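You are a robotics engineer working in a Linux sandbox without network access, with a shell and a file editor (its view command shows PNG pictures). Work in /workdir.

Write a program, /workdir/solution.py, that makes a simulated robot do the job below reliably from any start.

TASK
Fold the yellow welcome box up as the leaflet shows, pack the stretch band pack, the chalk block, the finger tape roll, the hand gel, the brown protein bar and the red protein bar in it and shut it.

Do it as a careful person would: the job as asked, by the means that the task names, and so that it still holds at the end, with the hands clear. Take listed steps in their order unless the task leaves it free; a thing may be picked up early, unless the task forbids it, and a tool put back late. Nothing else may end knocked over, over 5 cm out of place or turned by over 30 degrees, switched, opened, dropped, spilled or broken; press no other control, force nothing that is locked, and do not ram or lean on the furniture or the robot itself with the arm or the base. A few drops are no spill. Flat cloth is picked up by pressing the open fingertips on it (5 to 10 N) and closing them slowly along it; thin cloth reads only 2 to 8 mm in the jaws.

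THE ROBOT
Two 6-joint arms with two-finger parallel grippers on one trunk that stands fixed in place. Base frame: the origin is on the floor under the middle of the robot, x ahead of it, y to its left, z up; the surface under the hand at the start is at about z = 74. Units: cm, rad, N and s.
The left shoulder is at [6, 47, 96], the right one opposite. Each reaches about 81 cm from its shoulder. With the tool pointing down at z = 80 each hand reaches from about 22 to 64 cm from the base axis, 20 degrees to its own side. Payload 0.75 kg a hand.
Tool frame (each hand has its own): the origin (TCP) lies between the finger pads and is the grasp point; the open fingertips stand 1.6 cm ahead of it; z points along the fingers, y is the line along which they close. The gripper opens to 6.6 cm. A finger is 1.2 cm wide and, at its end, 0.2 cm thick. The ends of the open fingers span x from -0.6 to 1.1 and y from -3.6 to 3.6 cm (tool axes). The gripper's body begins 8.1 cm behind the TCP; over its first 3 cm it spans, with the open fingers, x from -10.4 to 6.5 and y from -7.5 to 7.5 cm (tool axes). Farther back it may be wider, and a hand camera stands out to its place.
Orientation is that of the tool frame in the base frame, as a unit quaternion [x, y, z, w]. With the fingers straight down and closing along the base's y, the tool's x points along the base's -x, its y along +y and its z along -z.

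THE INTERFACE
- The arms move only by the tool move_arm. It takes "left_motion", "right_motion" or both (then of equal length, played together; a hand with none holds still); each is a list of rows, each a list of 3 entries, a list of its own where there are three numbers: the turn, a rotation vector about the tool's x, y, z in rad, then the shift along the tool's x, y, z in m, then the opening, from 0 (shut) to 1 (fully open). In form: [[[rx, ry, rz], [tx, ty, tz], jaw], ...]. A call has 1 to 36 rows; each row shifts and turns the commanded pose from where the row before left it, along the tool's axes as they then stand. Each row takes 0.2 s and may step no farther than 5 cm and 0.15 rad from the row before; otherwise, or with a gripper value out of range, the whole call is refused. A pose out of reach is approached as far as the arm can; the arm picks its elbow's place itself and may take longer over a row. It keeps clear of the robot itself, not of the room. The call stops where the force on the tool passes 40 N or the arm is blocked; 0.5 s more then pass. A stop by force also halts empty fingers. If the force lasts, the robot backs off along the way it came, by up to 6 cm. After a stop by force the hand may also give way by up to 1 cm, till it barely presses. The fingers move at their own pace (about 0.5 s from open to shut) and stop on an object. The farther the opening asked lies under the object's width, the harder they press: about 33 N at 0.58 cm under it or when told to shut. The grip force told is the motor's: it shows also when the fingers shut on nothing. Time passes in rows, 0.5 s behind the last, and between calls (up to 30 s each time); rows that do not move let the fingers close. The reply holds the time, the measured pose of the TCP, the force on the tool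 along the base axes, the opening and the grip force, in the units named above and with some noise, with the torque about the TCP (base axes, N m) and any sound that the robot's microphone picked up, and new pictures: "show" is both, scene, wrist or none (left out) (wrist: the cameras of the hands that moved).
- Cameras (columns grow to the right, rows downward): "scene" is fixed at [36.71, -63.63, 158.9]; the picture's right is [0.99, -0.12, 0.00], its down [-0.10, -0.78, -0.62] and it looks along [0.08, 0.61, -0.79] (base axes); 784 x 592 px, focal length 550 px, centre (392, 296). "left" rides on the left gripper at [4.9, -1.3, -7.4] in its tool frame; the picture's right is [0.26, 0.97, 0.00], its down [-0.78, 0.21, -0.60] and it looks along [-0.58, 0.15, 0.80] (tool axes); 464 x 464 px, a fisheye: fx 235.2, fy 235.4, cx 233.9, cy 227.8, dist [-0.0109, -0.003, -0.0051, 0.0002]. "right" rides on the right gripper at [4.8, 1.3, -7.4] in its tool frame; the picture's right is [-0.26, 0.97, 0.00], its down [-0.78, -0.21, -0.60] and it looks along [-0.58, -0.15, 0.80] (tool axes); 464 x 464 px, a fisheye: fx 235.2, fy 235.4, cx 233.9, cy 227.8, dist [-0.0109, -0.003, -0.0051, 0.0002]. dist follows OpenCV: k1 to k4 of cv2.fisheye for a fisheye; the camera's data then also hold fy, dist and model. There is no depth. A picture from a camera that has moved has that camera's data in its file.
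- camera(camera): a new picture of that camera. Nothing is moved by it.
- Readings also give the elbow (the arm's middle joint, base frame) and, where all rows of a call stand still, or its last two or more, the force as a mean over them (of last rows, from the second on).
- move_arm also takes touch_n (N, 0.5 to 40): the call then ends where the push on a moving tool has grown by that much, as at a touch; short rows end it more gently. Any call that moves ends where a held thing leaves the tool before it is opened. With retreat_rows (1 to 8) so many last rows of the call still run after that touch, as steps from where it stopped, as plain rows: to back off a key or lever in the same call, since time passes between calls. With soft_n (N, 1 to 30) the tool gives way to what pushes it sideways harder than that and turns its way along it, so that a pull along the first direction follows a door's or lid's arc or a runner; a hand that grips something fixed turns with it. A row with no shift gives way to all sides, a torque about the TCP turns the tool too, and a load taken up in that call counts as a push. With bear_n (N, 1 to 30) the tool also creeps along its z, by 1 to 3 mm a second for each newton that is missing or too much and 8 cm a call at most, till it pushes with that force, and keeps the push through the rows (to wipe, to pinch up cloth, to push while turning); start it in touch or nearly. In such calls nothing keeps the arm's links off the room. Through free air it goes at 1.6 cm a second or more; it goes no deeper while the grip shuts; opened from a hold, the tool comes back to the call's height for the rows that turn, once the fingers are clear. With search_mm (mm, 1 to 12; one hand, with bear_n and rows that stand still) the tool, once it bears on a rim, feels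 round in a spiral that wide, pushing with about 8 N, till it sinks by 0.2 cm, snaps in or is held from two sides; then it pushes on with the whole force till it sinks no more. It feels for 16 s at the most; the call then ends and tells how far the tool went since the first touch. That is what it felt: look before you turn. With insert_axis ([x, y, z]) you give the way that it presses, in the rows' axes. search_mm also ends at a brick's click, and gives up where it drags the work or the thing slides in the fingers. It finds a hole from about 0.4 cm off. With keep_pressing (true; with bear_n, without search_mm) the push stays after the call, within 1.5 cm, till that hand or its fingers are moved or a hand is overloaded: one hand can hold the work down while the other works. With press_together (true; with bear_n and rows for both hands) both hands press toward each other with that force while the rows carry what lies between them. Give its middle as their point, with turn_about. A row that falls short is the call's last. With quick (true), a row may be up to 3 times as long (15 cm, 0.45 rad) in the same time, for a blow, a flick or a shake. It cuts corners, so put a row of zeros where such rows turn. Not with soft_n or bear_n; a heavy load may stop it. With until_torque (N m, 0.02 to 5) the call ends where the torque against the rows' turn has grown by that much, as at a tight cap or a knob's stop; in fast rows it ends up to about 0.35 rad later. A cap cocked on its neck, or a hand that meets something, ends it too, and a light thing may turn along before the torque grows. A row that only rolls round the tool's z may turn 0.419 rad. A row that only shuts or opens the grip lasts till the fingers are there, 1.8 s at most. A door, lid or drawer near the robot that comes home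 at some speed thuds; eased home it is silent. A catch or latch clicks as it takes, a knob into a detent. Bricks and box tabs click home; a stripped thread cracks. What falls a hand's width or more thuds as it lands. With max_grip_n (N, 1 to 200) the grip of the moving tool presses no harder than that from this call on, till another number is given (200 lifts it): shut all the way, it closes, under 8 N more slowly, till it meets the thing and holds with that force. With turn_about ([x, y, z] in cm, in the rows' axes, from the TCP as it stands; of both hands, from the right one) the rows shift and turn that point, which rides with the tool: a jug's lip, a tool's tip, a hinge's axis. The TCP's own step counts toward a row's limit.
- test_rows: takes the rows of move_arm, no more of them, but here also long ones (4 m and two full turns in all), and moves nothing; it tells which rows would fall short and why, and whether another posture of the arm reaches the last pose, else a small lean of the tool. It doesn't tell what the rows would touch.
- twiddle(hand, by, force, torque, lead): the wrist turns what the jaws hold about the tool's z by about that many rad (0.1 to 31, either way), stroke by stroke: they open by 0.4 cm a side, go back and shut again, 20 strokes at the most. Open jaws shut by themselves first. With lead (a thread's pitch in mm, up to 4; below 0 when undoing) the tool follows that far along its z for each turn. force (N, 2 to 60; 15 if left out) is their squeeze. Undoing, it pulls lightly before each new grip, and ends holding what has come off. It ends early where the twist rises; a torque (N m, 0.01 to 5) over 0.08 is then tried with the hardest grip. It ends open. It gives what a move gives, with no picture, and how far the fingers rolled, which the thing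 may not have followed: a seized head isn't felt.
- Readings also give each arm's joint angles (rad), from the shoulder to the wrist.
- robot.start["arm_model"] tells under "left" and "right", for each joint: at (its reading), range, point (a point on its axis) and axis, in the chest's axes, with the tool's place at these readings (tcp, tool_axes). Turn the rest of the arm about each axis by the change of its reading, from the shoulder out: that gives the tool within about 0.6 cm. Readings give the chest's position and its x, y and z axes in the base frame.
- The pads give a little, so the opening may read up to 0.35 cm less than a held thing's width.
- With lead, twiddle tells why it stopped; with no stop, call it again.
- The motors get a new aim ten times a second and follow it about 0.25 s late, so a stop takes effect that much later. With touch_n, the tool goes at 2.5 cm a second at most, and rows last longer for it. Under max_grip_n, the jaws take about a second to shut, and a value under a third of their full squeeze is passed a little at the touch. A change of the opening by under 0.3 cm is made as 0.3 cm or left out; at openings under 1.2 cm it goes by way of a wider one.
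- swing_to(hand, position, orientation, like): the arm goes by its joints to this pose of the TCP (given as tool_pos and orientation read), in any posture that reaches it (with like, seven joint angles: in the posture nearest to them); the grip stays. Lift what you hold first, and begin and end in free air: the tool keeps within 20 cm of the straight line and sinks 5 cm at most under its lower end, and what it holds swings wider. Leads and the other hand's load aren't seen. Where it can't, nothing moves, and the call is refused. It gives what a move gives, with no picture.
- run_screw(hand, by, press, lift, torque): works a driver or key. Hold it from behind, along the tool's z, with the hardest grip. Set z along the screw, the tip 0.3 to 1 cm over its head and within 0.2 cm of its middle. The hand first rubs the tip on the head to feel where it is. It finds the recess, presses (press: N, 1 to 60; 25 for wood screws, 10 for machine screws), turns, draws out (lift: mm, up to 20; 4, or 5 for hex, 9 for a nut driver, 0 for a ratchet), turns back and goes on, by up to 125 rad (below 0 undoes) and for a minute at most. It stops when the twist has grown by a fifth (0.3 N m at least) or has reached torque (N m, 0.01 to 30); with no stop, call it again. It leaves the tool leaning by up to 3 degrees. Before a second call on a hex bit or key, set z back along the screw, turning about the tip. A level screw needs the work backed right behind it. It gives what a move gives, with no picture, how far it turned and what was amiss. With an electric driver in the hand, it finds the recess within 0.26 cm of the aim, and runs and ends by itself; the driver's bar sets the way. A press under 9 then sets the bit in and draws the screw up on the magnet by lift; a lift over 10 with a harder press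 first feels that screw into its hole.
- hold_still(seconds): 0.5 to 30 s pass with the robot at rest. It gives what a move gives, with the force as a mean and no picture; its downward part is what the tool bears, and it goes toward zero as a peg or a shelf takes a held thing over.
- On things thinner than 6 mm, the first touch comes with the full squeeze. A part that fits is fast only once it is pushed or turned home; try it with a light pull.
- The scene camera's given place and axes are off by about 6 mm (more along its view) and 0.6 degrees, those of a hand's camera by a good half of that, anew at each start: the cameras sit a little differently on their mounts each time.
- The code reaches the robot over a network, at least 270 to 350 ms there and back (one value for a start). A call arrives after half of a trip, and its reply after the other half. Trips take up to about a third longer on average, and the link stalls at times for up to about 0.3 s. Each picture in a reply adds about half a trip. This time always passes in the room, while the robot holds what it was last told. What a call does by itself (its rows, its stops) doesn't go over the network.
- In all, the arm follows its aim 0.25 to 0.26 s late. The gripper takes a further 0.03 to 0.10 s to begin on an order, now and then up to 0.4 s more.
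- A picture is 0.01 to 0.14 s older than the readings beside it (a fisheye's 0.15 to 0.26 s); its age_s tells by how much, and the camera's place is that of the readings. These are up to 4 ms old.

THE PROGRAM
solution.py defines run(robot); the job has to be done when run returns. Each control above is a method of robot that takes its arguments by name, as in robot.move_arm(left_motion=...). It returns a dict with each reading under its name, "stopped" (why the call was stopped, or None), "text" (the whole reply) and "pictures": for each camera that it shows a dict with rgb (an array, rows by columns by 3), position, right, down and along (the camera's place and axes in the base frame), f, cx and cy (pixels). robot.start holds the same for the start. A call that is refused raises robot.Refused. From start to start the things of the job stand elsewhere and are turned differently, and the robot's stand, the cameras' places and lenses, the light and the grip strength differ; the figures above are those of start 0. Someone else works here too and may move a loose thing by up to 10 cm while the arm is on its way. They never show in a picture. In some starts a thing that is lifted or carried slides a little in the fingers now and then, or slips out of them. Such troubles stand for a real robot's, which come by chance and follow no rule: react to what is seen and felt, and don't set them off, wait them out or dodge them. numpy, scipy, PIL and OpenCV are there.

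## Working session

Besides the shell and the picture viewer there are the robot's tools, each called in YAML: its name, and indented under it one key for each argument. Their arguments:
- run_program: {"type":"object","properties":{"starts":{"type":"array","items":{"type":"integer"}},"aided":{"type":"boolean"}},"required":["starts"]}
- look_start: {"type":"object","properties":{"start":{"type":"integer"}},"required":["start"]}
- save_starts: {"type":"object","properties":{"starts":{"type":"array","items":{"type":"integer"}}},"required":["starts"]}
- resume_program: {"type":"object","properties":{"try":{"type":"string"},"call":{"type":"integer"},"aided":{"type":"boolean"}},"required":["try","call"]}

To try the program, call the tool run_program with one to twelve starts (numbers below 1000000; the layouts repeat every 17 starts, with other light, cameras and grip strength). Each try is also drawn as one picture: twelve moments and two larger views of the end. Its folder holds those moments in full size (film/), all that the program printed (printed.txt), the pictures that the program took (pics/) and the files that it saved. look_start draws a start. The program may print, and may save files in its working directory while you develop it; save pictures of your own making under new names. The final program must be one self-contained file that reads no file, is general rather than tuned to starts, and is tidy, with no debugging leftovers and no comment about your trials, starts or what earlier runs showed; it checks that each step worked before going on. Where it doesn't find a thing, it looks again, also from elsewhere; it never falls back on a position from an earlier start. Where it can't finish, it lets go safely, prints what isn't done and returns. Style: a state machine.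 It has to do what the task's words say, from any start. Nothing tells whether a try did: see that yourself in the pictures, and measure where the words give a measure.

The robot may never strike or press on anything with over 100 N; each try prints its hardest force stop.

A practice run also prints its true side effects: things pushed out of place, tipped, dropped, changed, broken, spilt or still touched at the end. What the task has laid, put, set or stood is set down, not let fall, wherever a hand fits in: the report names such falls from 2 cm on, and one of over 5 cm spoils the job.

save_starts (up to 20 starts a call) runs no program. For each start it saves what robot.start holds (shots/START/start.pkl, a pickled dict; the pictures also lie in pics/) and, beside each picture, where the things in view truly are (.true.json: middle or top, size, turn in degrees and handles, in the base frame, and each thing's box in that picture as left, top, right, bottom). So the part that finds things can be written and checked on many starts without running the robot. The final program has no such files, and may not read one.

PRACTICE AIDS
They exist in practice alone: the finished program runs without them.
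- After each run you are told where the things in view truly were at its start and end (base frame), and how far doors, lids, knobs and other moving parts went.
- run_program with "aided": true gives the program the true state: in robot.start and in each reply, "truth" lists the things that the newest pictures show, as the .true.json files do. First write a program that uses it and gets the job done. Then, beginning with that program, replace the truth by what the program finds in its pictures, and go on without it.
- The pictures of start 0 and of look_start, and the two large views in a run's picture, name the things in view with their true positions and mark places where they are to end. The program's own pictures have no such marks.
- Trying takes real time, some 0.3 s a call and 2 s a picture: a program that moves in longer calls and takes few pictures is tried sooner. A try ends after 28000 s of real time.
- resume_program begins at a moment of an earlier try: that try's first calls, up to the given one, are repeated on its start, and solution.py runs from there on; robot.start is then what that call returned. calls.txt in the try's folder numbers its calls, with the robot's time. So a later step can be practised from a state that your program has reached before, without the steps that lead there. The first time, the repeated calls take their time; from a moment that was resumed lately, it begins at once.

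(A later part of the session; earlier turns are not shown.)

```bash
cd /workdir && cat dev/sight.py dev/plan.py
```

```text
class View:
    """A picture with its camera."""

    def __init__(self, picture):
        self.rgb = np.asarray(picture['rgb'])
        self.eye = np.array(picture['position'], float)
        self.R = Rotation.from_matrix(np.stack([picture[k] for k in ('right', 'down', 'along')], 1)).as_matrix()
        self.focal = np.array([picture['f'], picture.get('fy', picture['f'])])
        self.centre = np.array([picture['cx'], picture['cy']])
        self.lens = picture['dist'] if picture.get('model') == 'fisheye' else None
        self.smooth = cv2.GaussianBlur(self.rgb.astype(np.float32), (0, 0), 0.8)
        self.light = self.smooth[..., :2].mean(-1)

    @cached_property
    def tint(self):
        """How red, blue and light each pixel is, as logarithms."""
        r, g, b = np.moveaxis(np.log(self.smooth + 4), -1, 0)
        return np.stack([r - g, b - g, g], -1)

    @cached_property
    def card(self):
        """+1 where a pixel shows card, -1 where it shows something else, 0 where it is too dark to tell."""
        r, g, b = np.moveaxis(self.smooth, -1, 0) + 1
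        yellow = np.clip((0.52 - b / self.light.clip(1)) / 0.1, -1, 1)
        yellow = np.minimum(yellow, np.clip((0.19 - np.abs(g / r - 0.8)) / 0.05, -1, 1))
        return (yellow * np.clip((self.light - 45) / 25, 0, 1)).astype(np.float32)

    def bend(self, angle):
        return angle * (1 + sum(k * angle ** (2 * n + 2) for n, k in enumerate(self.lens)))

    def project(self, points):
        d = (points - self.eye) @ self.R
        r = np.maximum(np.linalg.norm(d[..., :2], axis=-1), 1e-9)
        if self.lens is None:
            scale = 1 / np.maximum(d[..., 2], 1e-3)
        else:
            scale = self.bend(np.minimum(np.arctan2(r, d[..., 2]), 1.5)) / r
        return self.centre + self.focal * d[..., :2] * scale[..., None]

    def rays(self, pixels):
        xy = (pixels - self.centre) / self.focal
        r = np.maximum(np.linalg.norm(xy, axis=-1), 1e-9)
        angle = np.arctan(r) if self.lens is None else np.minimum(r, 1.4)
        for _ in range(0 if self.lens is None else 5):
            angle = np.minimum(angle + r - self.bend(angle), 1.5)
        return np.concatenate([xy * (np.sin(angle) / r)[..., None], np.cos(angle)[..., None]], -1) @ self.R.T

    def shows(self, pixels, margin=4):
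        inside = ((pixels > margin) & (pixels < np.array(self.light.shape[::-1]) - margin)).all(-1)
        return inside if self.lens is None else inside & (np.linalg.norm(pixels - self.centre, axis=-1) < 245 - margin)

    @staticmethod
    def sample(image, pixels):
        pixels = pixels.astype(np.float32)
        return cv2.remap(image, pixels[..., 0], pixels[..., 1], cv2.INTER_LINEAR)


def table_tint(views, box):
    """The bare table's tint around the box."""
    around = np.array([box(u, v) for u in np.arange(-20, 20) for v in np.arange(-30, 25)])[None]
    tints = []
    for view in views:
        pixels = view.project(around)
        bare = view.shows(pixels) & (view.sample(view.card, pixels) < -0.9) & (view.sample(view.light, pixels) > 80)
        tints.append(view.sample(view.tint, pixels)[bare])
    return np.median(np.vstack(tints), 0)


def outline_in(view, box):
    """The points of the box's outline that a view shows against its surroundings, and the panels they belong to."""
    frames = box.frames
    points, outward = [], []
    for name, (R, t) in frames.items():
        flat, normals, _ = EDGES[name]
        facing = np.sign(((view.eye - t) @ R)[2] - CARD / 2)
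        points.append((flat + UP * facing * CARD / 2) @ R.T + t)
        outward.append(normals @ R.T)
    points, outward = np.vstack(points), np.vstack(outward)
    along = np.vstack([np.cross(EDGES[name][1], UP) @ R.T for name, (R, t) in frames.items()])
    pixels = view.project(points)
    tangent = view.project(points + along * 0.05) - pixels
    size = np.linalg.norm(tangent, axis=1).clip(1e-6)
    normal = tangent[:, ::-1] * [1, -1] / size[:, None]
    normal *= np.sign(((view.project(points + outward * 0.05) - pixels) * normal).sum(1))[:, None]
    keep = view.shows(pixels)
    for offset, covered in ((7, False), (3, False), (-5, True)):
        keep &= np.isfinite(box.depth(view.eye, view.rays(pixels + normal * offset))) == covered
    return points[keep], pixels[keep], normal[keep], np.minimum(size[keep] / 0.4, 1.5), EDGE_OWNERS[keep]


def match_outline(view, pixels, normal, reach):
    """How far along each normal the card ends in the picture, and how clearly."""
    width = max(3, reach // 3)
    steps = np.arange(-reach - width, reach + width + 1)
    line = pixels[:, None] + normal[:, None] * steps[:, None]
    profile = view.sample(view.card, line) * view.shows(line, 0)
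    total = np.c_[np.zeros(len(pixels)), np.cumsum(profile, 1)]
    at = np.arange(width, len(steps) - width)
    inside, outside = (total[:, at] - total[:, at - width]) / width, (total[:, at + width + 1] - total[:, at + 1]) / width
    score = (inside - outside) / 2
    best = np.argmax(score - 0.25 * (steps[at] / reach) ** 2, 1).clip(1, len(at) - 2)
    rows = np.arange(len(pixels))
    before, here, after = (score[rows, best + k] for k in (-1, 0, 1))
    fine = np.clip(0.5 * (before - after) / np.minimum(before - 2 * here + after, -1e-3), -0.5, 0.5)
    return steps[at][best] + fine, np.clip((here - 0.55) / 0.25, 0, 1)


LOOSE = (2.0, 2.0, 1.5, 0.06, 0.06, 0.1)
ON_TABLE = (2.0, 2.0, 0.1, 0.004, 0.004, 0.15)


def fit_outline(view, box, spread=ON_TABLE, reaches=(40, 30, 22, 15, 10, 7, 5, 4, 4), slack=MappingProxyType({})):
    """Move the box, and bend its folds within their slack in degrees, till its outline lies on the one in the picture.

    Also gives the share of the outline that agrees, and the covariance."""
    prior = np.r_[spread, np.radians(list(slack.values()))]
    moved = np.zeros(len(prior))
    for reach in reaches:
        points, pixels, normal, size, owners = outline_in(view, box)
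        if len(points) < 10:
            return box, 0.0, np.diag(prior ** 2)
        miss, clear = match_outline(view, pixels, normal, reach)
        slope = np.stack([((view.project(points + e * 0.01) - pixels) * normal).sum(1) for e in np.eye(3)], 1) / 0.01
        bends = [np.cross(points - Hinge(box, name).middle, slope) @ Hinge(box, name).axis * np.isin(owners, carried_by(name))
                 for name in slack]
        J, step = np.column_stack([slope, np.cross(points - box.p, slope), *bends]), np.zeros(len(prior))
        for scale in (reach, reach / 2, reach / 4):
            weight = clear * size / (1 + ((miss - J @ step) / scale) ** 2) ** 2 / (8 * scale ** 2)
            H = J.T @ (J * weight[:, None]) + np.diag(prior ** -2)
            step = np.linalg.solve(H, J.T @ (weight * miss) - moved / prior ** 2)
        moved += step
        box = Box(rot(step[3:6]) @ box.R, box.p + step[:3], box.folds)
        box = box.folded({name: box.folds[name] + bend for name, bend in zip(slack, np.degrees(step[6:]))})
    seen = np.abs(view.sample(view.card, (pixels - normal * 5)[None]) * view.sample(view.card, (pixels + normal * 5)[None]))[0] > 0.5
    agree = (clear > 0.3) & (np.abs(miss) < 2.5)
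    return box, (agree & seen).sum() / max(seen.sum(), 10), np.linalg.inv(H)


def silhouette(view, box, names):
    mask = np.zeros(view.light.shape, np.uint8)
    for name, face in product(names, (-1, 1)):
        R, t = box.frames[name]
        pixels = view.project((EDGES[name][0] + UP * face * CARD * 0.4) @ R.T + t)
        cv2.fillPoly(mask, [np.round(pixels * 8).astype(np.int32)], 1, shift=3)
    return mask


def measure_fold(view, box, name):
    """The fold's angle that best explains the picture; where the picture cannot tell, the one nearest to the model's."""
    moving = carried_by(name)
    open_ground = view.card * (1 - silhouette(view, box, set(PANELS) - set(moving)))
    angles = box.folds[name] + np.arange(-120, 121, 1.5)
    angles = angles[(angles > -1.5) & (angles < 125)]
    scores = [(open_ground * silhouette(view, box.folded({name: angle}), moving)).sum() for angle in angles]
    return max(0.0, angles[np.argmax(scores - 5 * np.abs(angles - box.folds[name]))])


def search_box(view, box, span, turn):
    """The place on the table, within span cm and turn degrees of the box's, that best explains the card in a view."""
    inside, outside = [], []
    for name, (R, t) in box.frames.items():
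        points, normals, crease = (part[::4] for part in EDGES[name])
        if PANELS[name].width > 2:
            inside.append((points - normals * 1.1) @ R.T + t)
            outside.append((points + normals * 1.3)[~crease] @ R.T + t)
    inside, outside = np.vstack(inside), np.vstack(outside)
    bare = outside[~np.isfinite(box.depth(view.eye, outside - view.eye))]
    steps = np.arange(-span, span + 0.1, 1.5)
    shifts = np.stack(np.meshgrid(steps, steps, [0.0]), -1).reshape(-1, 1, 3)
    best, best_score = box, -np.inf
    for angle in np.arange(-turn, turn + 0.1, 5):
        score = np.zeros(len(shifts))
        for points, sign in ((inside, 1), (bare, -1)):
            pixels = view.project(box.p + (points - box.p) @ spin(UP, angle).T + shifts)
            score += sign * ((view.sample(view.card, pixels) + 0.3) * view.shows(pixels)).mean(1)
        if score.max() > best_score:
            best, best_score = flat_box(*(box.p + shifts[np.argmax(score), 0])[:2], box.yaw + angle, box.folds), score.max()
    return best


FINGER_END = np.array([[1.16, 1.03, 0.1], [0.95, 0.0, 1.6], [-0.1, 0.0, 1.6], [-0.61, 0.13, 0.1]])


def find_mount(picture, arm):
    """How far the hand camera sits from its given place (tool axes), told by the open fingertips; None if unseen."""
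    view = View(picture)
    R, p = arm.told
    view.eye, view.R = (view.eye - p) @ R, R.T @ view.R
    light = cv2.GaussianBlur(view.rgb.max(-1).astype(np.float32), (0, 0), 0.7) + 20
    shifts = np.stack(np.meshgrid(*[np.arange(-28, 28.1, 0.5)] * 2), -1).reshape(-1, 1, 2)
    slopes, found = [], []
    for side in (-1, 1):
        corners = (FINGER_END + [0, arm.opening / 2, 0]) * [1, side, 1]
        points = np.vstack([np.linspace(a, b, 10)[1:-1] for a, b in zip(corners[:-1], corners[1:])])
        pixels = view.project(points)
        along = view.project(points + np.repeat(np.diff(corners, axis=0), 8, 0) * 0.01) - pixels
        normal = along[:, ::-1] * [-side, side] / np.linalg.norm(along, axis=1)[:, None]
        outside, inside = (view.sample(light, pixels + shifts + normal * k) for k in (1.2, -1.2))
        contrast = (outside - inside).mean(1)
        best = np.argmax(contrast)
        if np.percentile(np.log(outside[best] / inside[best]), 20) < 0.3:
            return None
        found.append(shifts[best, 0])
        slopes.append(np.stack([(view.project(points - e * 0.1) - pixels).mean(0) / 0.1 for e in np.eye(3)], 1))
    return np.linalg.lstsq(np.vstack(slopes), np.concatenate(found), rcond=None)[0]


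def flat_box(x, y, yaw, folds=None):
    return Box(spin(UP, yaw), [x, y, TABLE], folds)


def calibrate(arms, sightings, box):
    """Joint offsets and camera turns from fits (arm, joint angles, box, covariance) of the blank lying still."""
    spread = np.r_[np.tile(np.radians([0.9, 0.6, 0.6, 2.5, 2.0, 2.5, 0.35, 0.35, 0.35]), 2), 5, 5, 20]
    weights = [np.linalg.cholesky(np.linalg.inv(C / 4 + np.diag([0.06] * 3 + [0.002] * 3) ** 2)).T
               for _, _, _, C in sightings]

    def misses(x):
        x = x * spread
        true = flat_box(box.p[0] + x[18], box.p[1] + x[19], box.yaw + x[20])
        out = [x / spread]
        for (arm, q, seen, _), weight in zip(sightings, weights):
            own = x[9 * arms.index(arm):][:9]
            (R0, p0), (R1, p1) = arm.kin.forward(q), arm.kin.forward(q + own[:6])
            turn = R0 @ rot(own[6:]).T @ R1.T
            out.append(weight @ np.r_[seen.p - p0 - turn @ (true.p - p1), rotvec(seen.R @ true.R.T @ turn.T)])
        return np.concatenate(out)

    best = least_squares(misses, np.zeros(21), loss='soft_l1')
    if best.cost > 60:
        raise Setback('the pictures of the blank do not agree')
    x = best.x * spread
    for k, arm in enumerate(arms):
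        arm.offset, arm.camera_turn = x[9 * k:9 * k + 6], rot(x[9 * k + 6:9 * k + 9])
    return flat_box(box.p[0] + x[18], box.p[1] + x[19], box.yaw + x[20])


ARM_REACH = 60.2
WRIST = 20.0
STAND_FRONT, STAND_TOP = 19.5, 83.8
FAR_LIMIT = 64.0
ENOUGH, TOO_TIGHT = 1.5, -0.6
FINGER_BALLS = np.array([[0.3, 0.4, 0.0, 0.7], [0.2, 0.9, -1.6, 1.2], [0, 1.4, -3.7, 1.8], [0, 1.6, -6.0, 2.2]])
BODY_BALLS = np.array([[0, y, -8.9, 2.7] for y in (-5.7, -2.9, 0, 2.9, 5.7)]
                      + [[4.9, 0, -8.3, 2.5], [-5, 0, -12.3, 2.3], [-8.2, 0, -11, 3.1],
                         [0, 0, -13, 3.8], [0, 0, -17, 3.4], [0, 0, -WRIST, 3.7]])
TIP_BALLS = 4


def balls(arm, poses):
    """Balls (x, y, z, radius) that wrap the hand and forearm in each pose; those at the fingertips come first."""
    out = []
    for R, p, jaw, _ in poses:
        finger = FINGER_BALLS + [0, jaw / 2, 0, 0]
        hand = np.vstack([np.stack([finger, finger * [1, -1, 1, 1]], 1).reshape(-1, 4), BODY_BALLS])
        hand[:, :3] = hand[:, :3] @ R.T + p
        span = hand[-1, :3] - arm.kin.shoulder
        rise = np.sqrt(max(ARM_REACH ** 2 - span @ span, 0)) / 2
        toward_elbow = unit(UP * rise - span / 2)
        out.append(np.vstack([hand] + [np.r_[hand[-1, :3] + toward_elbow * d, 3.2] for d in (6, 12, 18)]))
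    return np.array(out)


def gap_between(a, b):
    a, b = a.reshape(-1, 4), b.reshape(-1, 4)
    return (np.linalg.norm(a[:, None, :3] - b[:, :3], axis=-1) - a[:, None, 3] - b[:, 3]).min()


def gap_to_box(body, box, skip=()):
    body, gap = body.reshape(-1, 4), np.inf
    for name, (R, t) in box.frames.items():
        panel = PANELS[name]
        if name not in skip and box.heights[name] > TABLE + 0.8:
            own = (body[:, :3] - t) @ R
            beside = (own[:, :2] @ panel.normals.T - panel.offsets).max(1).clip(0)
            gap = min(gap, (np.hypot(beside, own[:, 2] - CARD / 2) - body[:, 3]).min() - CARD / 2)
    return gap


def margins(arm, poses, box, skip=(), far=FAR_LIMIT):
    """What is to spare, in cm, in reach and toward the table, the robot's stand, the leaflet and the box."""
    body = balls(arm, poses)
    upper = body[:, TIP_BALLS:].reshape(-1, 4)
    wrists = np.array([p - R[:, 2] * WRIST for R, p, _, _ in poses])
    off_stand = np.hypot((upper[:, 0] - STAND_FRONT).clip(0), (upper[:, 2] - STAND_TOP).clip(0))
    return np.array([(ARM_REACH - np.linalg.norm(wrists - arm.kin.shoulder, axis=1).max() - 1.0) * 0.7,
                     (upper[:, 2] - upper[:, 3]).min() - TABLE,
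                     (off_stand - upper[:, 3]).min(),
                     far - (upper[:, 0] + upper[:, 3] - 0.5 * (upper[:, 2] - TABLE)).max(),
                     gap_to_box(body, box, skip)])


def followable(arm, poses):
    q = arm.kin.solve(*poses[0][:2])[0]
    for R, p, _, load in poses:
        q, miss = arm.kin.inverse(R, p, q)
        if miss > 0.02 or q[1] + max(arm.give(q, load)[1], 0.02) > 1.16 or q[4] < 0.22 or abs(q[5]) > 2.98:
            return False
    return True


class Candidate:
    """One way for an arm to do something; its poses are worked out and checked only when asked for."""

    def __init__(self, arm, option, poses_of, box, limits):
        self.arm, self.option, self.poses_of, self.box, self.limits = arm, option, poses_of, box, limits

    @cached_property
    def poses(self):
        return self.poses_of(*self.option)

    @cached_property
    def spare(self):
        ends = self.poses[::max(1, len(self.poses) - 1)]
        approach = [above(pose, self.box, part) for pose in ends for part in (0.25, 0.6)]
        return margins(self.arm, self.poses + approach, self.box, **self.limits).min()

    @cached_property
    def body(self):
        return balls(self.arm, self.poses + [above(pose, self.box) for pose in self.poses])

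    @cached_property
    def followable(self):
        return followable(self.arm, self.poses)


def candidates(arm, options, poses_of, box, **limits):
    return [Candidate(arm, option, poses_of, box, limits) for option in options]


def choose(dislike, *groups):
    """One candidate from each group: the least disliked ones that leave enough room, to each other as well."""
    best, best_rating = None, -np.inf
    rated = [(dislike(*(value for one in team for value in one.option)), team) for team in product(*groups)]
    for cost, team in sorted(rated, key=lambda entry: entry[0]):
        needed = max(best_rating + cost, TOO_TIGHT)
        if needed >= ENOUGH:
            break
        if all(one.spare > needed for one in team):
            spare = min([one.spare for one in team] + [gap_between(a.body, b.body) - 1.5 for a, b in combinations(team, 2)])
            if spare > needed and all(one.followable for one in team):
                best, best_rating = team, min(spare, ENOUGH) - cost
    if best is None:
        raise Setback('a place is out of reach')
    return [value for one in best for value in one.option]


def above(pose, box, part=1.0):
    """The pose drawn up, and a little back along the fingers, till they clear the box."""
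    lowest = min((pose.p + pose.R @ lowest_corner(pose.R, y))[2] for y in (-3.3, 3.3))
    rise = max(0.0, max(TABLE + 8.5, box.top + 2.5) - lowest) * part
    slant = pose.R[:, 2] * [1, 1, 0]
    return Pose(pose.R, pose.p + (UP - slant * min(1.0, 0.3 / max(np.linalg.norm(slant), 1e-6))) * rise, pose.jaw)


class Hinge:
    """A panel's hinge as it lies in the room: out points along the unfolded panel, up the way it folds."""

    def __init__(self, box, name):
        panel = PANELS[name]
        R, t = box.frames[panel.parent]
        self.middle, self.axis, self.out, self.up = R @ panel.pivot + t, R @ panel.axis, R @ panel.out, R @ UP
        self.width = {'front': 11.2, 'rim': 6.0}.get(name, panel.width)
        self.length = np.ptp(panel.outline @ panel.axis[:2])

    def radial(self, degrees):
        return spin(self.axis, degrees) @ self.out

    def point(self, along, radius, degrees, behind=0.0):
        """A point beside the panel's back when it is folded by so many degrees."""
        return self.middle + self.axis * along + self.radial(degrees) * radius - self.radial(degrees + 90) * behind

    def tool(self, arm, tilt, lean, flip=1):
        """Jaws across a level hinge, leant along it away from the shoulder and tilted about it; and the outer finger."""
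        away = self.axis * np.sign(self.axis @ (self.middle - arm.kin.shoulder))
        R = spin(self.axis, tilt) @ tool_axes(leaning(away, lean), x=-away * flip)
        return R, np.sign(R[:, 1] @ self.out)

    def torque(self, degrees, rest):
        """About what the crease resists with, in N cm."""
        return CREASE_TORQUE * self.length * np.clip((degrees - rest) / (18 + 0.6 * max(rest, 0)), 0, 1)


CREASE_TORQUE = 1.1


def rest_after(peak):
    return 0.63 * (peak - 10)


FINGER_TIP = np.array([[-0.1, 0.0, 1.6], [0.95, 0.0, 1.6], [0.95, 0.2, 1.6], [-0.1, 0.2, 1.6]])
FINGER_TAPER = np.array([[-0.3, 0.0, -1], [0.14, 0.0, -1], [0.14, 0.5, -1], [-0.3, 0.5, -1]])


def tip_against(R, finger, point, push, edgeward, depth):
    """Where a fingertip's middle lies when the finger, so deep inside a panel's free edge, pushes on it at a point."""
    mirror = np.array([1, finger, 1])
    corners = ((FINGER_TIP - FINGER_TIP.mean(0)) * mirror) @ R.T
    taper = (FINGER_TAPER * mirror) @ R.T
    hull = np.vstack([corners, corners + taper * (depth / (taper @ edgeward).clip(0.6))[:, None]])
    return point - push * (hull @ push).max()


def with_tip_at(R, jaw, finger, tip, force=(0, 0, 0)):
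    reach = R @ ((FINGER_TIP.mean(0) + [0, jaw / 2, 0]) * [1, finger, 1])
    return Pose(R, tip - reach, float(jaw), np.r_[force, np.cross(reach, force)])
```

```bash
cd /workdir && cat dev/things.py dev/packer.py
```

```text
Thing = namedtuple('Thing', 'name size squeeze symmetry slot looks')
Lying = namedtuple('Lying', 'p heading misfit', defaults=(0.0,))
LAYER = 2.3
THINGS = [
    Thing('stretch band pack', (8.2, 4.6, 2.1), 9, 180, (-0.3, -2.6, 0.0, -90),
          lambda red, blue, light: (red < -0.3) & (blue < -0.03) & (blue > 0.75 * red)),
    Thing('chalk block', (5.2, 5.2, 2.3), 9, 90, (-6.0, -1.0, 0.0, 0),
          lambda red, blue, light: (np.abs(red + 0.1) < 0.12) & (np.abs(blue - 0.22) < 0.125) & (light > -0.75)),
    Thing('finger tape roll', (4.9, 4.9, 2.4), 7, 15, (6.1, -1.0, 0.0, 0),
          lambda red, blue, light: (red < -0.15) & (blue > 0.3 - 0.2 * red)),
    Thing('hand gel', (5.7, 3.3, 2.0), 7, 180, (-0.3, -2.2, LAYER, -90),
          lambda red, blue, light: (red < -0.28) & (blue > 0.0) & (blue < 0.15 - 0.2 * red)),
    Thing('brown protein bar', (9.8, 3.1, 1.8), 4, 180, (-5.9, -1.2, LAYER, -90),
          lambda red, blue, light: (red > 0.11) & (red < 0.55) & (np.abs(blue + 0.08) < 0.25) & (light < -0.45)),
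    Thing('red protein bar', (9.8, 3.1, 1.8), 4, 180, (5.7, -1.2, LAYER, -90),
          lambda red, blue, light: (red > 0.4) & (blue > 0.1))]


def find_thing(view, table, thing, floor=TABLE):
    """Patches of the thing's colour as places where it may lie, the one that best fits its size first.

    Print and glare may split the patch of a long thing, so neighbouring patches are also tried together."""
    mask = (thing.looks(*np.moveaxis(view.tint - table, -1, 0)) & (view.light > 18)).astype(np.uint8)
    mask = cv2.morphologyEx(mask, cv2.MORPH_OPEN, np.ones((3, 3), np.uint8))
    mask = cv2.morphologyEx(mask, cv2.MORPH_CLOSE, np.ones((5, 5), np.uint8))
    patches = [patch for patch in cv2.findContours(mask, cv2.RETR_EXTERNAL, cv2.CHAIN_APPROX_NONE)[0] if cv2.contourArea(patch) > 60]
    halves = [pair for pair in combinations(patches, 2) if thing.symmetry == 180
              and sum(map(cv2.contourArea, pair)) > 0.4 * cv2.contourArea(cv2.convexHull(np.vstack(pair)))]
    found = []
    for outline in patches + [np.vstack(pair) for pair in halves]:
        rays = view.rays(outline[:, 0].astype(float))
        if rays[:, 2].max() > -0.35:
            continue
        shadows = [cv2.convexHull((view.eye + rays * (z - view.eye[2]) / rays[:, 2:])[:, :2].astype(np.float32))
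                   for z in (floor, floor + thing.size[2])]
        area, footprint = cv2.intersectConvexConvex(*shadows)
        if area < 3:
            continue
        centre, sides, heading = cv2.minAreaRect(footprint)
        full = np.prod(sides) * (np.pi / 4 if thing.symmetry < 90 else 1)
        misfit = abs(max(sides) - thing.size[0]) / 2 + abs(min(sides) - thing.size[1]) + 3 * abs(area / full - 1)
        found.append(Lying(np.array([*centre, floor]), heading + 90 * (sides[1] > sides[0]), misfit))
    return sorted(found, key=lambda lying: lying.misfit)


def cover(mask, view, thing, lying, rim):
    reach = np.array(thing.size) * [0.5, 0.5, 1] + [rim, 0.5, 0]
    corners = (np.array(list(product((-1, 1), (-1, 1), (0, 1)))) * reach) @ spin(UP, lying.heading).T + lying.p
    cv2.fillConvexPoly(mask, cv2.convexHull(view.project(corners).astype(np.int32)), 1)


class Room:
    """What some views show to be free around a thing that is to be picked up."""

    def __init__(self, views, table, box, thing, lying):
        self.views, self.floor, self.bare, self.low = views, lying.p[2], [], []
        for view in views:
            tint = view.tint - table
            card = (view.card > 0.5) & (cv2.dilate(silhouette(view, box, PANELS), np.ones((15, 15), np.uint8)) > 0)
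            mask = ((np.abs(tint[..., :2]).max(-1) < 0.13) & (tint[..., 2] > -0.8) | card).astype(np.uint8)
            cover(mask, view, thing, lying, 0.5)
            self.bare.append(self.distances(mask, 5))
            for other in THINGS:
                for seen in find_thing(view, table, other):
                    if seen.misfit < 1.5:
                        cover(mask, view, other, seen, 1.7)
            self.low.append(self.distances(mask, 9))

    @staticmethod
    def distances(mask, speck):
        mask = cv2.morphologyEx(mask, cv2.MORPH_CLOSE, np.ones((speck, speck), np.uint8))
        return cv2.distanceTransform(mask, cv2.DIST_L2, 3) - cv2.distanceTransform(1 - mask, cv2.DIST_L2, 3)

    def clearance(self, maps, points):
        return np.max([np.where(view.shows(view.project(points)), view.sample(distance, view.project(points)[None])[0], -30)
                       * np.linalg.norm(points - view.eye, axis=1) / view.focal[0] for view, distance in zip(self.views, maps)], 0)

    def under(self, body):
        return np.c_[body[:, :2], np.full(len(body), self.floor)]

    def for_fingers(self, body):
        """How much bare table or card there is around the place under each of some balls."""
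        return self.clearance(self.bare, self.under(body)) - body[:, 3]

    def for_hand(self, body):
        """How far some balls are from anything that may be taller than the things to pack."""
        return np.maximum(self.clearance(self.low, self.under(body)), self.clearance(self.low, body[:, :3])) - body[:, 3]


def slot_in(box, thing):
    u, v, z, heading = thing.slot
    return Lying(box(u, v, CARD + z), box.yaw + heading)


def grasp_pose(lying, turn, lean, jaw, shift=0.0):
    """The jaws across a thing, their tips just over what it lies on, leant and shifted along it."""
    ahead = spin(UP, lying.heading + turn) @ U
    R = tool_axes(leaning(ahead, lean), x=-ahead)
    return Pose(R, lying.p + ahead * shift + UP * 0.65 - R @ (FINGER_TIP.mean(0) * [1, 0, 1]), jaw)


LOOKOUTS = ((-6, 25), (9, 25), (0, 2), (-10, 12), (15, 12), (0, 33), (19, 24), (16, 0), (-14, 0))


class Packer(Folder):
    """Finding the things, and carrying them into the box."""

    def __init__(self, robot):
        super().__init__(robot)
        self.overviews, self.first_places, self.last_held = {}, {}, {}
        self.packed = []
        self.set_down = None

    def patches(self, view, thing, floor, misfit):
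        return [lying for lying in find_thing(view, self.left.table_tint, thing, floor) if lying.misfit < misfit]

    def seen_again(self, view, thing, lying, misfit):
        return next((seen for seen in self.patches(view, thing, lying.p[2], misfit) if apart(seen.p, lying.p) < 2.0), None)

    def supports(self, point):
        """The heights at which a thing may lie flat at this place, the lowest first."""
        u, v, _ = (point - self.box.p) @ self.box.R
        return [TABLE] if abs(u) > 10.6 or abs(v) > 8.6 else [TABLE + CARD, TABLE + CARD + LAYER]

    def seek(self, arm, thing):
        """Look for a thing in front of the box, then around and in it; closer pictures must agree.

        One that has been handled may have fallen askew, and is looked for first where the jaws last were at it."""
        handled = thing in self.last_held
        spots = [tuple((self.last_held[thing] - self.box.p) @ self.box.R)[:2]] if handled else []
        for spot in (*spots, *LOOKOUTS):
            if spot not in self.overviews:
                self.overviews[spot] = self.view_down(arm, self.box(*spot), 17)
            for rough in self.patches(self.overviews[spot], thing, TABLE + handled, 4.5 if spot in spots else 2.0 + handled)[:2]:
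                if handled and spot in spots and apart(rough.p, self.last_held[thing]) > 14:
                    continue
                lying, views = (self.range_on if handled else self.look_closer)(arm, thing, rough)
                if lying:
                    return lying, [*views, *self.overviews.values()]
        raise Setback(f'the {thing.name} is not to be seen')

    def view_over(self, arm, point):
        return self.view_down(arm, point * [1, 1, 0] + UP * TABLE - level(point - arm.kin.shoulder) * 4, 15)

    def look_closer(self, arm, thing, rough):
        for aside in (0, 4, -4):
            view = self.view_over(arm, rough.p + self.box.R[:, 1] * aside)
            lying = self.seen_again(view, thing, rough, 1.2)
            if lying:
                return lying, [view]
        return None, []

    def range_on(self, arm, thing, rough):
        """Where a thing lies and how high, from two pictures."""
        middle = rough.p - self.box.R[:, 1] * 4 * (len(self.supports(rough.p)) > 1)
        views = [self.view_over(arm, middle + self.box.R[:, 0] * aside) for aside in (5, -5)]
        pairs = [pair for floor in TABLE + np.arange(-0.4, 5, 0.2)
                 for pair in product(*[self.patches(view, thing, floor, 5.0) for view in views])
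                 if max(apart(seen.p, rough.p) for seen in pair) < 3.5]
        pair = min(pairs, key=lambda pair: apart(pair[0].p, pair[1].p) + (pair[0].misfit + pair[1].misfit) / 10, default=None)
        if pair is None or apart(pair[0].p, pair[1].p) > 1.0:
            return None, views
        lying = min(pair, key=lambda seen: seen.misfit)._replace(p=(pair[0].p + pair[1].p) / 2)
        for floor in self.supports(lying.p):
            if abs(lying.p[2] - floor) < 0.7 or lying.p[2] < floor < TABLE + 1:
                return lying._replace(p=np.r_[lying.p[:2], floor]), views
        return lying, views

    def room_beside(self, box, lying, thing):
        """How wide the gap is between a box and a thing outside it, and the way from the thing to the box."""
        middle = (lying.p - box.p) @ box.R
        way = box.R @ np.r_[middle[:2].clip([-10.8, -8.8], [10.8, 8.8]) - middle[:2], 0]
        half = np.abs(unit(way) @ spin(UP, lying.heading))[:2] @ thing.size[:2] / 2
        return np.linalg.norm(way) - half, unit(way)

    def make_room(self, arm, thing, lying, place):
        """Slide the box away from a thing that lies too close to it, or back if it is far from its place."""
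        home = flat_box(*place, self.box.folds)
        goal = self.box if self.lies_near(place, 6.5) else home
        gap, way = self.room_beside(goal, lying, thing)
        if self.supports(lying.p) == [TABLE] and gap < 3.2:
            aside = goal.p + way * (4.5 - gap) - home.p
            goal = flat_box(*(home.p + unit(aside) * min(np.linalg.norm(aside), 5.5))[:2], goal.yaw, goal.folds)
        if apart(goal.p, self.box.p) < 1.2:
            return False
        self.haul(arm, goal)
        self.overviews.clear()
        return True

    def carry(self, arm, thing, lying, views):
        self.first_places.setdefault(thing, lying)
        width = thing.size[1]
        room = Room(views, arm.table_tint, self.box, thing, lying)

        def poses(turn, flip, lean, play, shift):
            return [grasp_pose(lying, turn, lean, min(width + play, FULL_OPENING), shift),
                    grasp_pose(slot_in(self.box, thing), flip, lean, width + 0.6, shift)]

        def dislike(turn, flip, lean, play, shift):
            pick = poses(turn, flip, lean, play, shift)[0]
            roll = 1 + level(pick.R[:, 0]) @ level(pick.p - arm.kin.shoulder)
            body = balls(arm, [pick])[0]
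            fingers, hand = room.for_fingers(body[:FINGER_BALL_COUNT]), body[FINGER_BALL_COUNT:][:6]
            sunk = np.minimum(-room.for_hand(hand), TABLE + 9 - hand[:, 2] + hand[:, 3])
            lengthwise = abs(np.sin(np.radians(turn))) * (lying.misfit > 1.5)
            return (abs(lean - 10) / 40 + roll / 3 + (roll > 1.6) / 2 + flip / 360 - play * 1.4 + abs(shift) / 2.5 + 2 * lengthwise
                    - min(*fingers, 0.5) / 2 - min(*fingers[:2], 0) * 2 + max(*sunk, 0) / 2)
        shifts = np.array([0, -0.2, 0.2, -0.39, 0.39]) * thing.size[0] if thing.symmetry == 180 else [0]
        options = product(range(0, 360, thing.symmetry), (0, 180), range(-30, 31, 5), (1.5, 0.8), shifts)
        option = choose(dislike, candidates(arm, options, poses, self.box, far=max(FAR_LIMIT, lying.p[0] + 4)))
        self.travel(arm, above(poses(*option)[0], self.box))
        seen = self.still_there(arm, thing, lying)
        if seen.misfit < lying.misfit * 2 + 1:
            twist = (seen.heading - lying.heading + thing.symmetry / 2) % thing.symmetry - thing.symmetry / 2
            lying = Lying(seen.p, lying.heading + twist * (thing.symmetry >= 90), lying.misfit)
        pick = poses(*option)[0]
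        self.pick_up(arm, thing, lying, pick)
        if abs(arm.opening - width) > 0.6 or lying.p[2] not in self.supports(lying.p):
            self.lay_flat(arm, thing, min(lying.p[2] - self.supports(lying.p)[0], 2.5))
            raise Setback(f'the {thing.name} lay askew')
        self.travel(arm, above(poses(*option)[1], self.box)._replace(jaw=0.0))
        view = self.view(arm)
        if abs(arm.opening - width) > 0.8:
            raise Setback(f'the {thing.name} has slipped out of the jaws')
        self.locate(view)
        put = poses(*option)[1]
        self.set_down = (thing, put._replace(p=put.p - self.slide(arm, view, thing, pick, lying)))
        self.put_down(arm)

    def still_there(self, arm, thing, lying):
        seen = self.seen_again(self.view(arm), thing, lying, max(lying.misfit * 2 + 3, 5.0 * (thing in self.last_held)))
        if seen is None:
            raise Setback(f'the {thing.name} has moved')
        return seen

    def pick_up(self, arm, thing, lying, pose):
        self.hover(arm, pose)
        self.still_there(arm, thing, lying)
        self.last_held.setdefault(thing, pose.p)
        for stage in (raised(pose, 0.7), pose):
            self.go(arm, stage, step=0.9)
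            if arm.held_up > 0.65:
                raise Setback(f'a finger does not get down beside the {thing.name}')
        self.go(arm, Pose(jaw=0.0), rest=3, max_grip_n=thing.squeeze)
        self.set_down = (thing, pose)
        if not thing.size[2] - 0.6 < arm.opening < thing.size[1] + 1.0:
            raise Setback(f'the jaws miss the {thing.name}')

    def lay_flat(self, arm, thing, hang):
        """Put a thing that hangs askew in the jaws back where it first lay; if it is held on edge, the hand tilts to tip it over."""
        on_edge = arm.opening < thing.size[1] - 0.6

        def poses(turn, bank):
            R, p, jaw, _ = grasp_pose(self.first_places[thing], turn, 0, FULL_OPENING)
            R = spin(R[:, 0], bank) @ R
            return [Pose(R, p + UP * (1.5 * on_edge + hang / 2) + level(R[:, 2]) * thing.size[1] / 2 * on_edge, jaw)]
        option = choose(lambda *option: (poses(*option)[0].R[:, 0] - poses(*option)[0].R[:, 2]) @ (U + V) / 2,
                        candidates(arm, product((0, 180), (-42, 42) if on_edge else (0,)), poses, self.box))
        pose = poses(*option)[0]._replace(jaw=0.0)
        self.go(arm, raised(above(Pose(*arm.aim, 0.0), self.box), hang))
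        self.travel(arm, raised(above(pose, self.box), hang))
        self.set_down = (thing, pose)
        self.put_down(arm, FULL_OPENING)

    def slide(self, arm, view, thing, pick, lying):
        """How far a held thing has slid along the jaws."""
        held = arm.p + arm.R @ ((lying.p - pick.p) @ pick.R)
        along = level(arm.R[:, 0])
        for seen in self.patches(view, thing, held[2], 0.8)[:1]:
            if 0.8 < np.linalg.norm(seen.p - held) < 3:
                return along * ((seen.p - held) @ along)
        return np.zeros(3)

    def hover(self, arm, pose):
        self.go(arm, above(pose, self.box), above(pose, self.box, 0.4))
        self.rig.settle(arm)

    def put_down(self, arm, play=0.7):
        """Set what the jaws hold down at the place meant for it, and let go."""
        thing, pose = self.set_down
        pose = pose._replace(jaw=0.0)
        if arm.opening > 1 and np.linalg.norm(arm.p - pose.p) > 1:
            if apart(arm.p, pose.p) > 4 or arm.lost:
                self.travel(arm, above(pose, self.box))
            self.hover(arm, pose)
            self.go(arm, pose, step=0.9)
        self.set_down, self.last_held[thing] = None, arm.p
        self.rig.go(arm, Pose(jaw=min(arm.opening + play, FULL_OPENING)), rest=1)
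        self.rig.go(arm, above(Pose(*arm.aim), self.box), Pose(jaw=FULL_OPENING), step=2, max_grip_n=200)

    def is_packed(self, arm, thing):
        """Whether a thing lies at its place, and clear of where the lid's wings come down."""
        slot = slot_in(self.box, thing)
        for view_of in (self.view, lambda arm: self.view_over(arm, slot.p - self.box.R[:, 1] * 4)):
            for seen in self.patches(view_of(arm), thing, slot.p[2], 1.5):
                u, v, _ = (seen.p - slot.p) @ self.box.R
                if abs(u) < 1.3 and abs(v) < 1.8 and abs(thing.slot[0] + u) + thing.size[1] / 2 < 9.5:
                    return True
        return False
```

```bash
cd /workdir && sed -n 1,300p dev/hands.py
```

```text
DIG, THRUST = 10.0, 11.0
ROLLED = ('front', 'rim', 'inner')
ROLLED_UP = dict.fromkeys(ROLLED + ('near side', 'far side', 'near front ear', 'far front ear'), 90.0)
SPRUNG_OPEN = {**ROLLED_UP, 'front': 50.0, 'rim': 42.0, 'inner': 62.0}
HALF_ROLLED = {**SPRUNG_OPEN, 'inner': 18.0}
FINGER_BALL_COUNT = 2 * len(FINGER_BALLS)


class Hands:
    """Both hands and what they know of the box: getting about, looking, sliding the card and holding it down."""

    def __init__(self, robot):
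        self.rig = Rig(robot)
        self.left, self.right = self.rig.arms
        self.box = flat_box(40, -8, 0)
        self.holder = self.placed = None
        self.ease = 0.0

    def other(self, arm):
        return self.right if arm is self.left else self.left

    def move(self, ways, **options):
        if not self.rig.move(ways, **options):
            raise Setback('an arm was stopped')

    def go(self, arm, *way, **options):
        self.move({arm: way}, **options)

    def note_folds(self, folds):
        self.box = self.box.folded(folds)

    def lift(self, arm):
        if arm is self.holder:
            self.holder = None
        self.rig.go(arm, Pose(), above(Pose(*arm.aim, arm.jaw), self.box))
        if arm.lost or np.linalg.norm(arm.p - arm.aim[1]) > 2.5:
            self.rig.swing(arm, arm.R, arm.p + UP * 1.5)

    def travel(self, arm, pose):
        """Go to a pose over the top of everything; the other hand makes room if it is in the way."""
        if arm.lost or arm is self.holder:
            self.lift(arm)
        start, goal = above(Pose(*arm.aim, arm.jaw), self.box), above(pose, self.box)
        q0, q1 = arm.kin.inverse(start.R, start.p, arm.q)[0], arm.kin.solve(goal.R, goal.p)[0]
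        stages = np.linspace(0, 1, 3 + int(np.abs(q1 - q0).max() / 0.27))[1:-1]
        way = [start] + [above(Pose(*arm.kin.forward(q0 + (q1 - q0) * t), pose.jaw), self.box) for t in stages] + [goal, pose]
        other = self.other(arm)
        if gap_between(balls(arm, way[1:]), balls(other, [Pose(*other.aim, other.jaw)])) < 0.7:
            self.park(other)
        self.go(arm, *way, turn=0.14)
        if np.linalg.norm(arm.p - pose.p) > 1.6:
            arm.lost = True
            raise Setback(f'the {arm.name} hand is not where it was sent')

    def park(self, arm):
        p = np.array([33, np.sign(arm.kin.shoulder[1]) * 32, TABLE + 20])
        if np.linalg.norm(arm.aim[1] - p) > 1:
            self.travel(arm, Pose(tool_axes(-UP, x=-level(p - arm.kin.shoulder)), p, FULL_OPENING))

    def sight_blank(self, arm):
        """Fits of the flat blank in pictures from several postures, for the calibration."""
        self.park(self.other(arm))
        side, shots, mounts = np.sign(arm.kin.shoulder[1]), [], []
        for (u, v, z), lean, bank, roll in (((0, 5, 15), 10, 0, 0), ((-8, 2, 11), 0, 15, 60),
                                            ((6, 8, 12), 30, -15, -50), ((8, -6, 11), 35, 10, 30)):
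            p = self.box(u, v * side - 6, z)
            away = level(p - arm.kin.shoulder)
            R = spin(away, bank * side) @ tool_axes(leaning(away, lean), x=-away) @ spin(UP, roll * side)
            beyond = np.linalg.norm(p - R[:, 2] * WRIST - arm.kin.shoulder) - ARM_REACH + 2.5
            self.travel(arm, Pose(R, p - away * max(beyond, 0), FULL_OPENING))
            picture = self.rig.picture(arm)
            shots.append((View(picture), arm.told[0], arm.q_now))
            mounts.append(find_mount(picture, arm))
        arm.camera_shift = np.median([mount for mount in mounts if mount is not None] or [np.zeros(3)], 0)
        sightings = []
        for view, R, q in shots:
            view.eye = view.eye + R @ arm.camera_shift
            starts = [self.box, *self.box.around(), search_box(view, self.box, 4.5, 5)]
            seen, agreement, covariance = max((fit_outline(view, start, LOOSE) for start in starts), key=lambda fit: fit[1])
            if agreement > 0.8:
                sightings.append((arm, q, seen, covariance))
        if len(sightings) < 3:
            raise Setback(f'the {arm.name} camera does not find the blank')
        arm.table_tint = table_tint([view for view, _, _ in shots], self.box)
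        return sightings

    def calibrate(self):
        for arm in self.rig.arms:
            arm.offset, arm.camera_turn = np.zeros(6), np.eye(3)
            arm.read(self.rig.reply)
            arm.rebase()
        self.box = calibrate(self.rig.arms, self.sight_blank(self.left) + self.sight_blank(self.right), self.box)
        for arm in self.rig.arms:
            arm.read(self.rig.reply)
            arm.rebase()

    def view(self, arm):
        return arm.view(self.rig.picture(arm))

    def view_down(self, arm, point, height=13):
        """A picture from over a point of the table."""
        away = level(point - arm.kin.shoulder)

        def poses(lean, back):
            return [Pose(tool_axes(leaning(away, lean), x=-away), point + UP * height + away * (4 - back), FULL_OPENING)]
        options = product(range(10, 50, 5), (0, 4, 8, 12))
        option = choose(lambda lean, back: lean / 100 + back / 10, candidates(arm, options, poses, self.box))
        self.travel(arm, poses(*option)[0])
        return self.view(arm)

    def locate(self, view, folds=(), shapes=({},)):
        """Bring the box's place and these folds up to date from a picture; tells how far the box has moved.

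        Where the box may have one of several shapes, the one that fits best is taken."""
        def fitted(box):
            slack = {name: 4 for name, angle in box.folds.items() if angle > 3}
            if 3 < box.folds['front'] < 80:
                slack.update(front=10, inner=15)
            bent, agreement, _ = fit_outline(view, box, slack=slack | dict.fromkeys(folds, 25))
            for name in folds:
                box = box.folded({name: measure_fold(view, bent.folded({name: box.folds[name]}), name)})
                bent = bent.folded({name: box.folds[name]})
            if folds:
                bent, agreement, _ = fit_outline(view, bent, reaches=(10, 7, 5, 4), slack=slack | dict.fromkeys(folds, 4))
            return agreement, flat_box(*bent.p[:2], bent.yaw, box.folds)

        def rating(fit):
            return fit[0] - np.linalg.norm(fit[1].p - self.box.p) / 20
        agreement, box = max((fitted(self.box.folded(shape)) for shape in shapes), key=rating)
        if agreement < 0.75:
            found = [search_box(view, self.box.folded(shape), 12, 30) for shape in shapes]
            better, elsewhere = max(map(fitted, found), key=rating)
            if better < 0.85:
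                better, elsewhere = max((better, elsewhere), *map(fitted, elsewhere.around()), key=rating)
            if better > agreement + 0.15:
                agreement, box = better, elsewhere
        if agreement < 0.45:
            raise Setback('the box is not seen as expected')
        moved = max(np.linalg.norm(box(u, v) - self.box(u, v)) for u, v in product((-10, 10), (-8, 8)))
        self.box = box
        return moved

    def survey(self, arm, u, v, folds=(), shapes=({},)):
        self.locate(self.view_down(arm, self.box(u, v)), folds, shapes)

    def confirm(self, arm):
        """A last look before the hand goes to work."""
        if self.locate(self.view(arm)) > 2.0:
            raise Setback('the box has moved')

    def pressing(self, arm, point, lean, roll, bank=0.0, force=0.0):
        away = level(point - arm.kin.shoulder)
        R = spin(away, bank) @ tool_axes(leaning(away, lean), x=-away) @ spin(UP, roll)
        return touching(R, point, force=-UP * force)

    def drag(self, goal, spots, traction):
        """Slide the card to a goal with fingertips on it, at spots {arm: (u, v)}.

        The card follows only a share {arm: traction} of a finger's way, so the fingers go farther. Gives the shares found."""
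        start = self.box
        turn = (goal.yaw - start.yaw + 180) % 360 - 180
        ways, tracks = {}, {}
        for arm, spot in spots.items():
            shift = goal(*spot) - start(*spot)
            slip = unit(shift) * min(np.linalg.norm(shift) * (1 / traction[arm] - 1) + 0.15, 6.0)
            tracks[arm] = track = [flat_box(*(start.p + (goal.p - start.p) * t)[:2], start.yaw + turn * t)(*spot, CARD)
                                   + slip * (t - 0.5) for t in np.linspace(0, 1, 9)]

            def poses(lean, roll, k=0):
                return [self.pressing(arm, track[k], lean, roll)]
            option = choose(lambda lean, roll: lean / 200 - min(0, margins(arm, poses(lean, roll, -1), goal).min() - 1),
                            candidates(arm, product(range(10, 41, 5), (-30, 0, 30)), poses, start))
            first = poses(*option)[0]
            ways[arm] = [first] + [touching(first.R, point - UP * 0.1, force=unit(shift) * 4.5 * (k > 0) - UP * 9)
                                   for k, point in enumerate(track)]
            self.travel(arm, above(first, start))
        watcher = list(spots)[-1]
        self.confirm(watcher)
        self.move({arm: [raised(way[0], 1.0)] for arm, way in ways.items()})
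        self.move({arm: way[:2] for arm, way in ways.items()}, step=0.6)
        self.move({arm: [pose._replace(p=pose.p + UP * np.clip(arm.p[2] - way[0].p[2], -0.3, 0.3)) for pose in way[2:]]
                   for arm, way in ways.items()}, step=2.0)
        self.box = goal
        lifted = {arm: raised(Pose(arm.aim[0], arm.p, 0.0), 1.0) for arm in ways}
        self.move({arm: [pose, above(pose, self.box)] for arm, pose in lifted.items()})
        self.survey(watcher, 0, -14 if watcher is self.right else 0)
        strokes = {arm: track[-1] - track[0] for arm, track in tracks.items()}
        return {arm: np.clip(((self.box(*spots[arm]) - start(*spots[arm])) @ stroke + 3 * traction[arm]) / (stroke @ stroke + 3), 0.4, 1)
                for arm, stroke in strokes.items()}

    def straddle_front(self, arm, goal, height):
        """Set the open jaws astride the front wall; gives their pose for when the box is at a goal."""
        def poses(lean):
            return [with_tip_at(Hinge(box, 'front').tool(arm, 0, lean)[0], 3.4, 0, box(0, 8.3, height)) for box in (self.box, goal)]
        option = choose(lambda lean: lean / 20, candidates(arm, product(range(0, 36, 5)), poses, self.box, skip=PANELS))
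        self.travel(arm, above(poses(*option)[0], self.box))
        self.confirm(arm)
        start, end = poses(*option)
        self.go(arm, above(start, self.box))
        self.rig.settle(arm)
        self.go(arm, start, step=1.5)
        return end

    def haul(self, arm, goal):
        """Slide the box to a goal, held by its front wall."""
        end = self.straddle_front(arm, goal, 3.8)
        self.go(arm, Pose(jaw=0.0), rest=3, max_grip_n=20)
        if arm.opening < 0.55:
            raise Setback('the jaws miss the front wall')
        self.go(arm, end._replace(jaw=0.0), step=1.2, turn=0.05, rest=1)
        self.box = goal
        self.go(arm, Pose(jaw=3.4), rest=2, max_grip_n=200)
        self.lift(arm)
        self.survey(arm, 0, 2)

    def lies_near(self, place, slack):
        return np.linalg.norm(self.box.p[:2] - place[:2]) < slack and abs(self.box.yaw - place[2]) < 2.5 * slack

    def place(self, place):
        """Bring the card to a place (x, y, yaw) on the table, unless it lies there."""
        x, y, yaw = place
        spots = {self.left: (0, -5 * (self.box.folds['rim'] > 25)) if self.box.folds['front'] > 10 else (-2, 12), self.right: (0, -22)}
        reaching = [arm for arm, spot in spots.items() if apart(self.box(*spot), arm.kin.shoulder) < 70]
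        if len(reaching) == 1 and self.box.folds['inner'] < 80:
            self.drag(flat_box(x, y, self.box.yaw, self.box.folds), {reaching[0]: (0, -5)}, {reaching[0]: 0.97})
        turning = abs(self.box.yaw - yaw) * 0.3 / max(np.linalg.norm(self.box.p[:2] - [x, y]), 1)
        traction = dict.fromkeys(spots, np.interp(turning, (0, 1), (0.97, 0.68)))
        for slack in (1.8 if place == self.placed else 1.0, 0.9, 1.0, 1.2, 1.5, 2.0):
            if self.lies_near(place, slack):
                self.placed = place
                return
            if slack < 2.0 and self.box.folds['inner'] > 80:
                self.haul(self.left, flat_box(x, y, yaw, self.box.folds))
            elif slack < 2.0:
                traction = self.drag(flat_box(x, y, yaw, self.box.folds), spots, traction)
        raise Setback('the card does not slide to its place')

    def set_to_work(self, arm, options, poses, skip, dislike, panel, unease, force, later=None):
        """Bring a hand over the start of its work, and press a flat panel down with the other where unease(point) is least."""
        other, force = self.other(arm), force - self.ease
        corners = PANELS[panel].outline
        spots = product(*[np.linspace(low + 1.9, high - 1.9, 8) for low, high in zip(corners.min(0), corners.max(0))])
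        points = [self.box(*spot, CARD) for spot in spots]
        works = candidates(arm, options, lambda *option: poses(*option, count=6), self.box, skip=skip)
        works = sorted((work for work in works if work.spare > TOO_TIGHT),
                       key=lambda work: dislike(*work.option) - min(work.spare, ENOUGH))[:24]
        uneases = {(work.option, k): unease(point, *work.option) for work in works for k, point in enumerate(points)}
        likely = sorted(range(len(points)), key=lambda k: min((uneases[work.option, k] for work in works), default=0)
                        + max(0, np.linalg.norm((points[k] - other.kin.shoulder)[:2]) - 67) / 3)[:21]

        def hold(k, lean, roll, bank, push=0.0):
            return self.pressing(other, points[k] - UP * 0.1 * (push > 0), lean, roll, bank, push)

        def cost(*values):
            option, (k, lean, roll, bank) = values[:-4], values[-4:]
            return dislike(*option) + uneases[option, k] + lean / 200 + 0.5 * (lean > 40) + abs(roll) / 500 + abs(bank) / 100
        holds = candidates(other, product(likely, range(10, 48, 6), range(-90, 91, 30), (-15, 0, 15)),
                           lambda *option: [hold(*option, force)], later or self.box)
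        values = choose(cost, works, holds)
        option, grip = values[:-4], values[-4:]
        self.travel(arm, above(poses(*option, count=6)[0], self.box))
        self.travel(other, raised(hold(*grip), 0.8))
        pressed = self.rig.go(other, hold(*grip), hold(*grip, force - 9), step=0.5, rest=1)
        missing = np.clip(force - np.linalg.norm(other.force), -5, 10)
        if not (pressed and self.rig.go(other, hold(*grip, force - 9 + missing))):
            self.ease = min(self.ease + 2, 6)
            raise Setback('the holding hand was stopped')
        self.holder = other
        self.confirm(arm)
        return option


class Folder(Hands):
    """The folds."""

    def edge_pose(self, arm, hinge, along, tilt, lean, flip, angle, push=0.0, outside=0.0, down=0.0):
        """The outer fingertip against a flap's edge. It turns with the flap, for it slips off at a slant of 45 degrees."""
        R, outer = hinge.tool(arm, -min(tilt, 37 - angle), lean, flip)
        lift = hinge.radial(angle + 90) * hinge.torque(angle, 0) / hinge.width * (push > 0)
        force = lift - hinge.radial(angle) * push - UP * down
        return touching(R, hinge.point(along, hinge.width + outside, angle, CARD / 2), FULL_OPENING, outer, force)

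    def start_flap(self, arm, hinge, option, peak):
        """Raise a flat flap by friction, with a fingertip pushed hard against its edge, till the crease takes a set.

        Gives how far from its expected place the edge was felt."""
        def pose(*how):
            return self.edge_pose(arm, hinge, *option, *how)
        self.go(arm, raised(pose(0, 0, 1.0), 0.7))
        self.rig.settle(arm, 0.3, 1)
        self.go(arm, pose(0, 0, 1.0, 4), step=0.7, rest=1)
        arm.relieve(17)
        felt = UP * np.clip(arm.held_up, -0.5, 0.25)
        hinge.middle = hinge.middle + felt
        self.go(arm, pose(0, 5, -0.1, 1.5), step=0.6, rest=1)
        farther = hinge.out * np.clip((arm.p - pose(0).p) @ hinge.out, -0.4, 0.3)
        hinge.middle, felt = hinge.middle + farther, felt + farther
        holding = Pose(load=self.holder.load)
```

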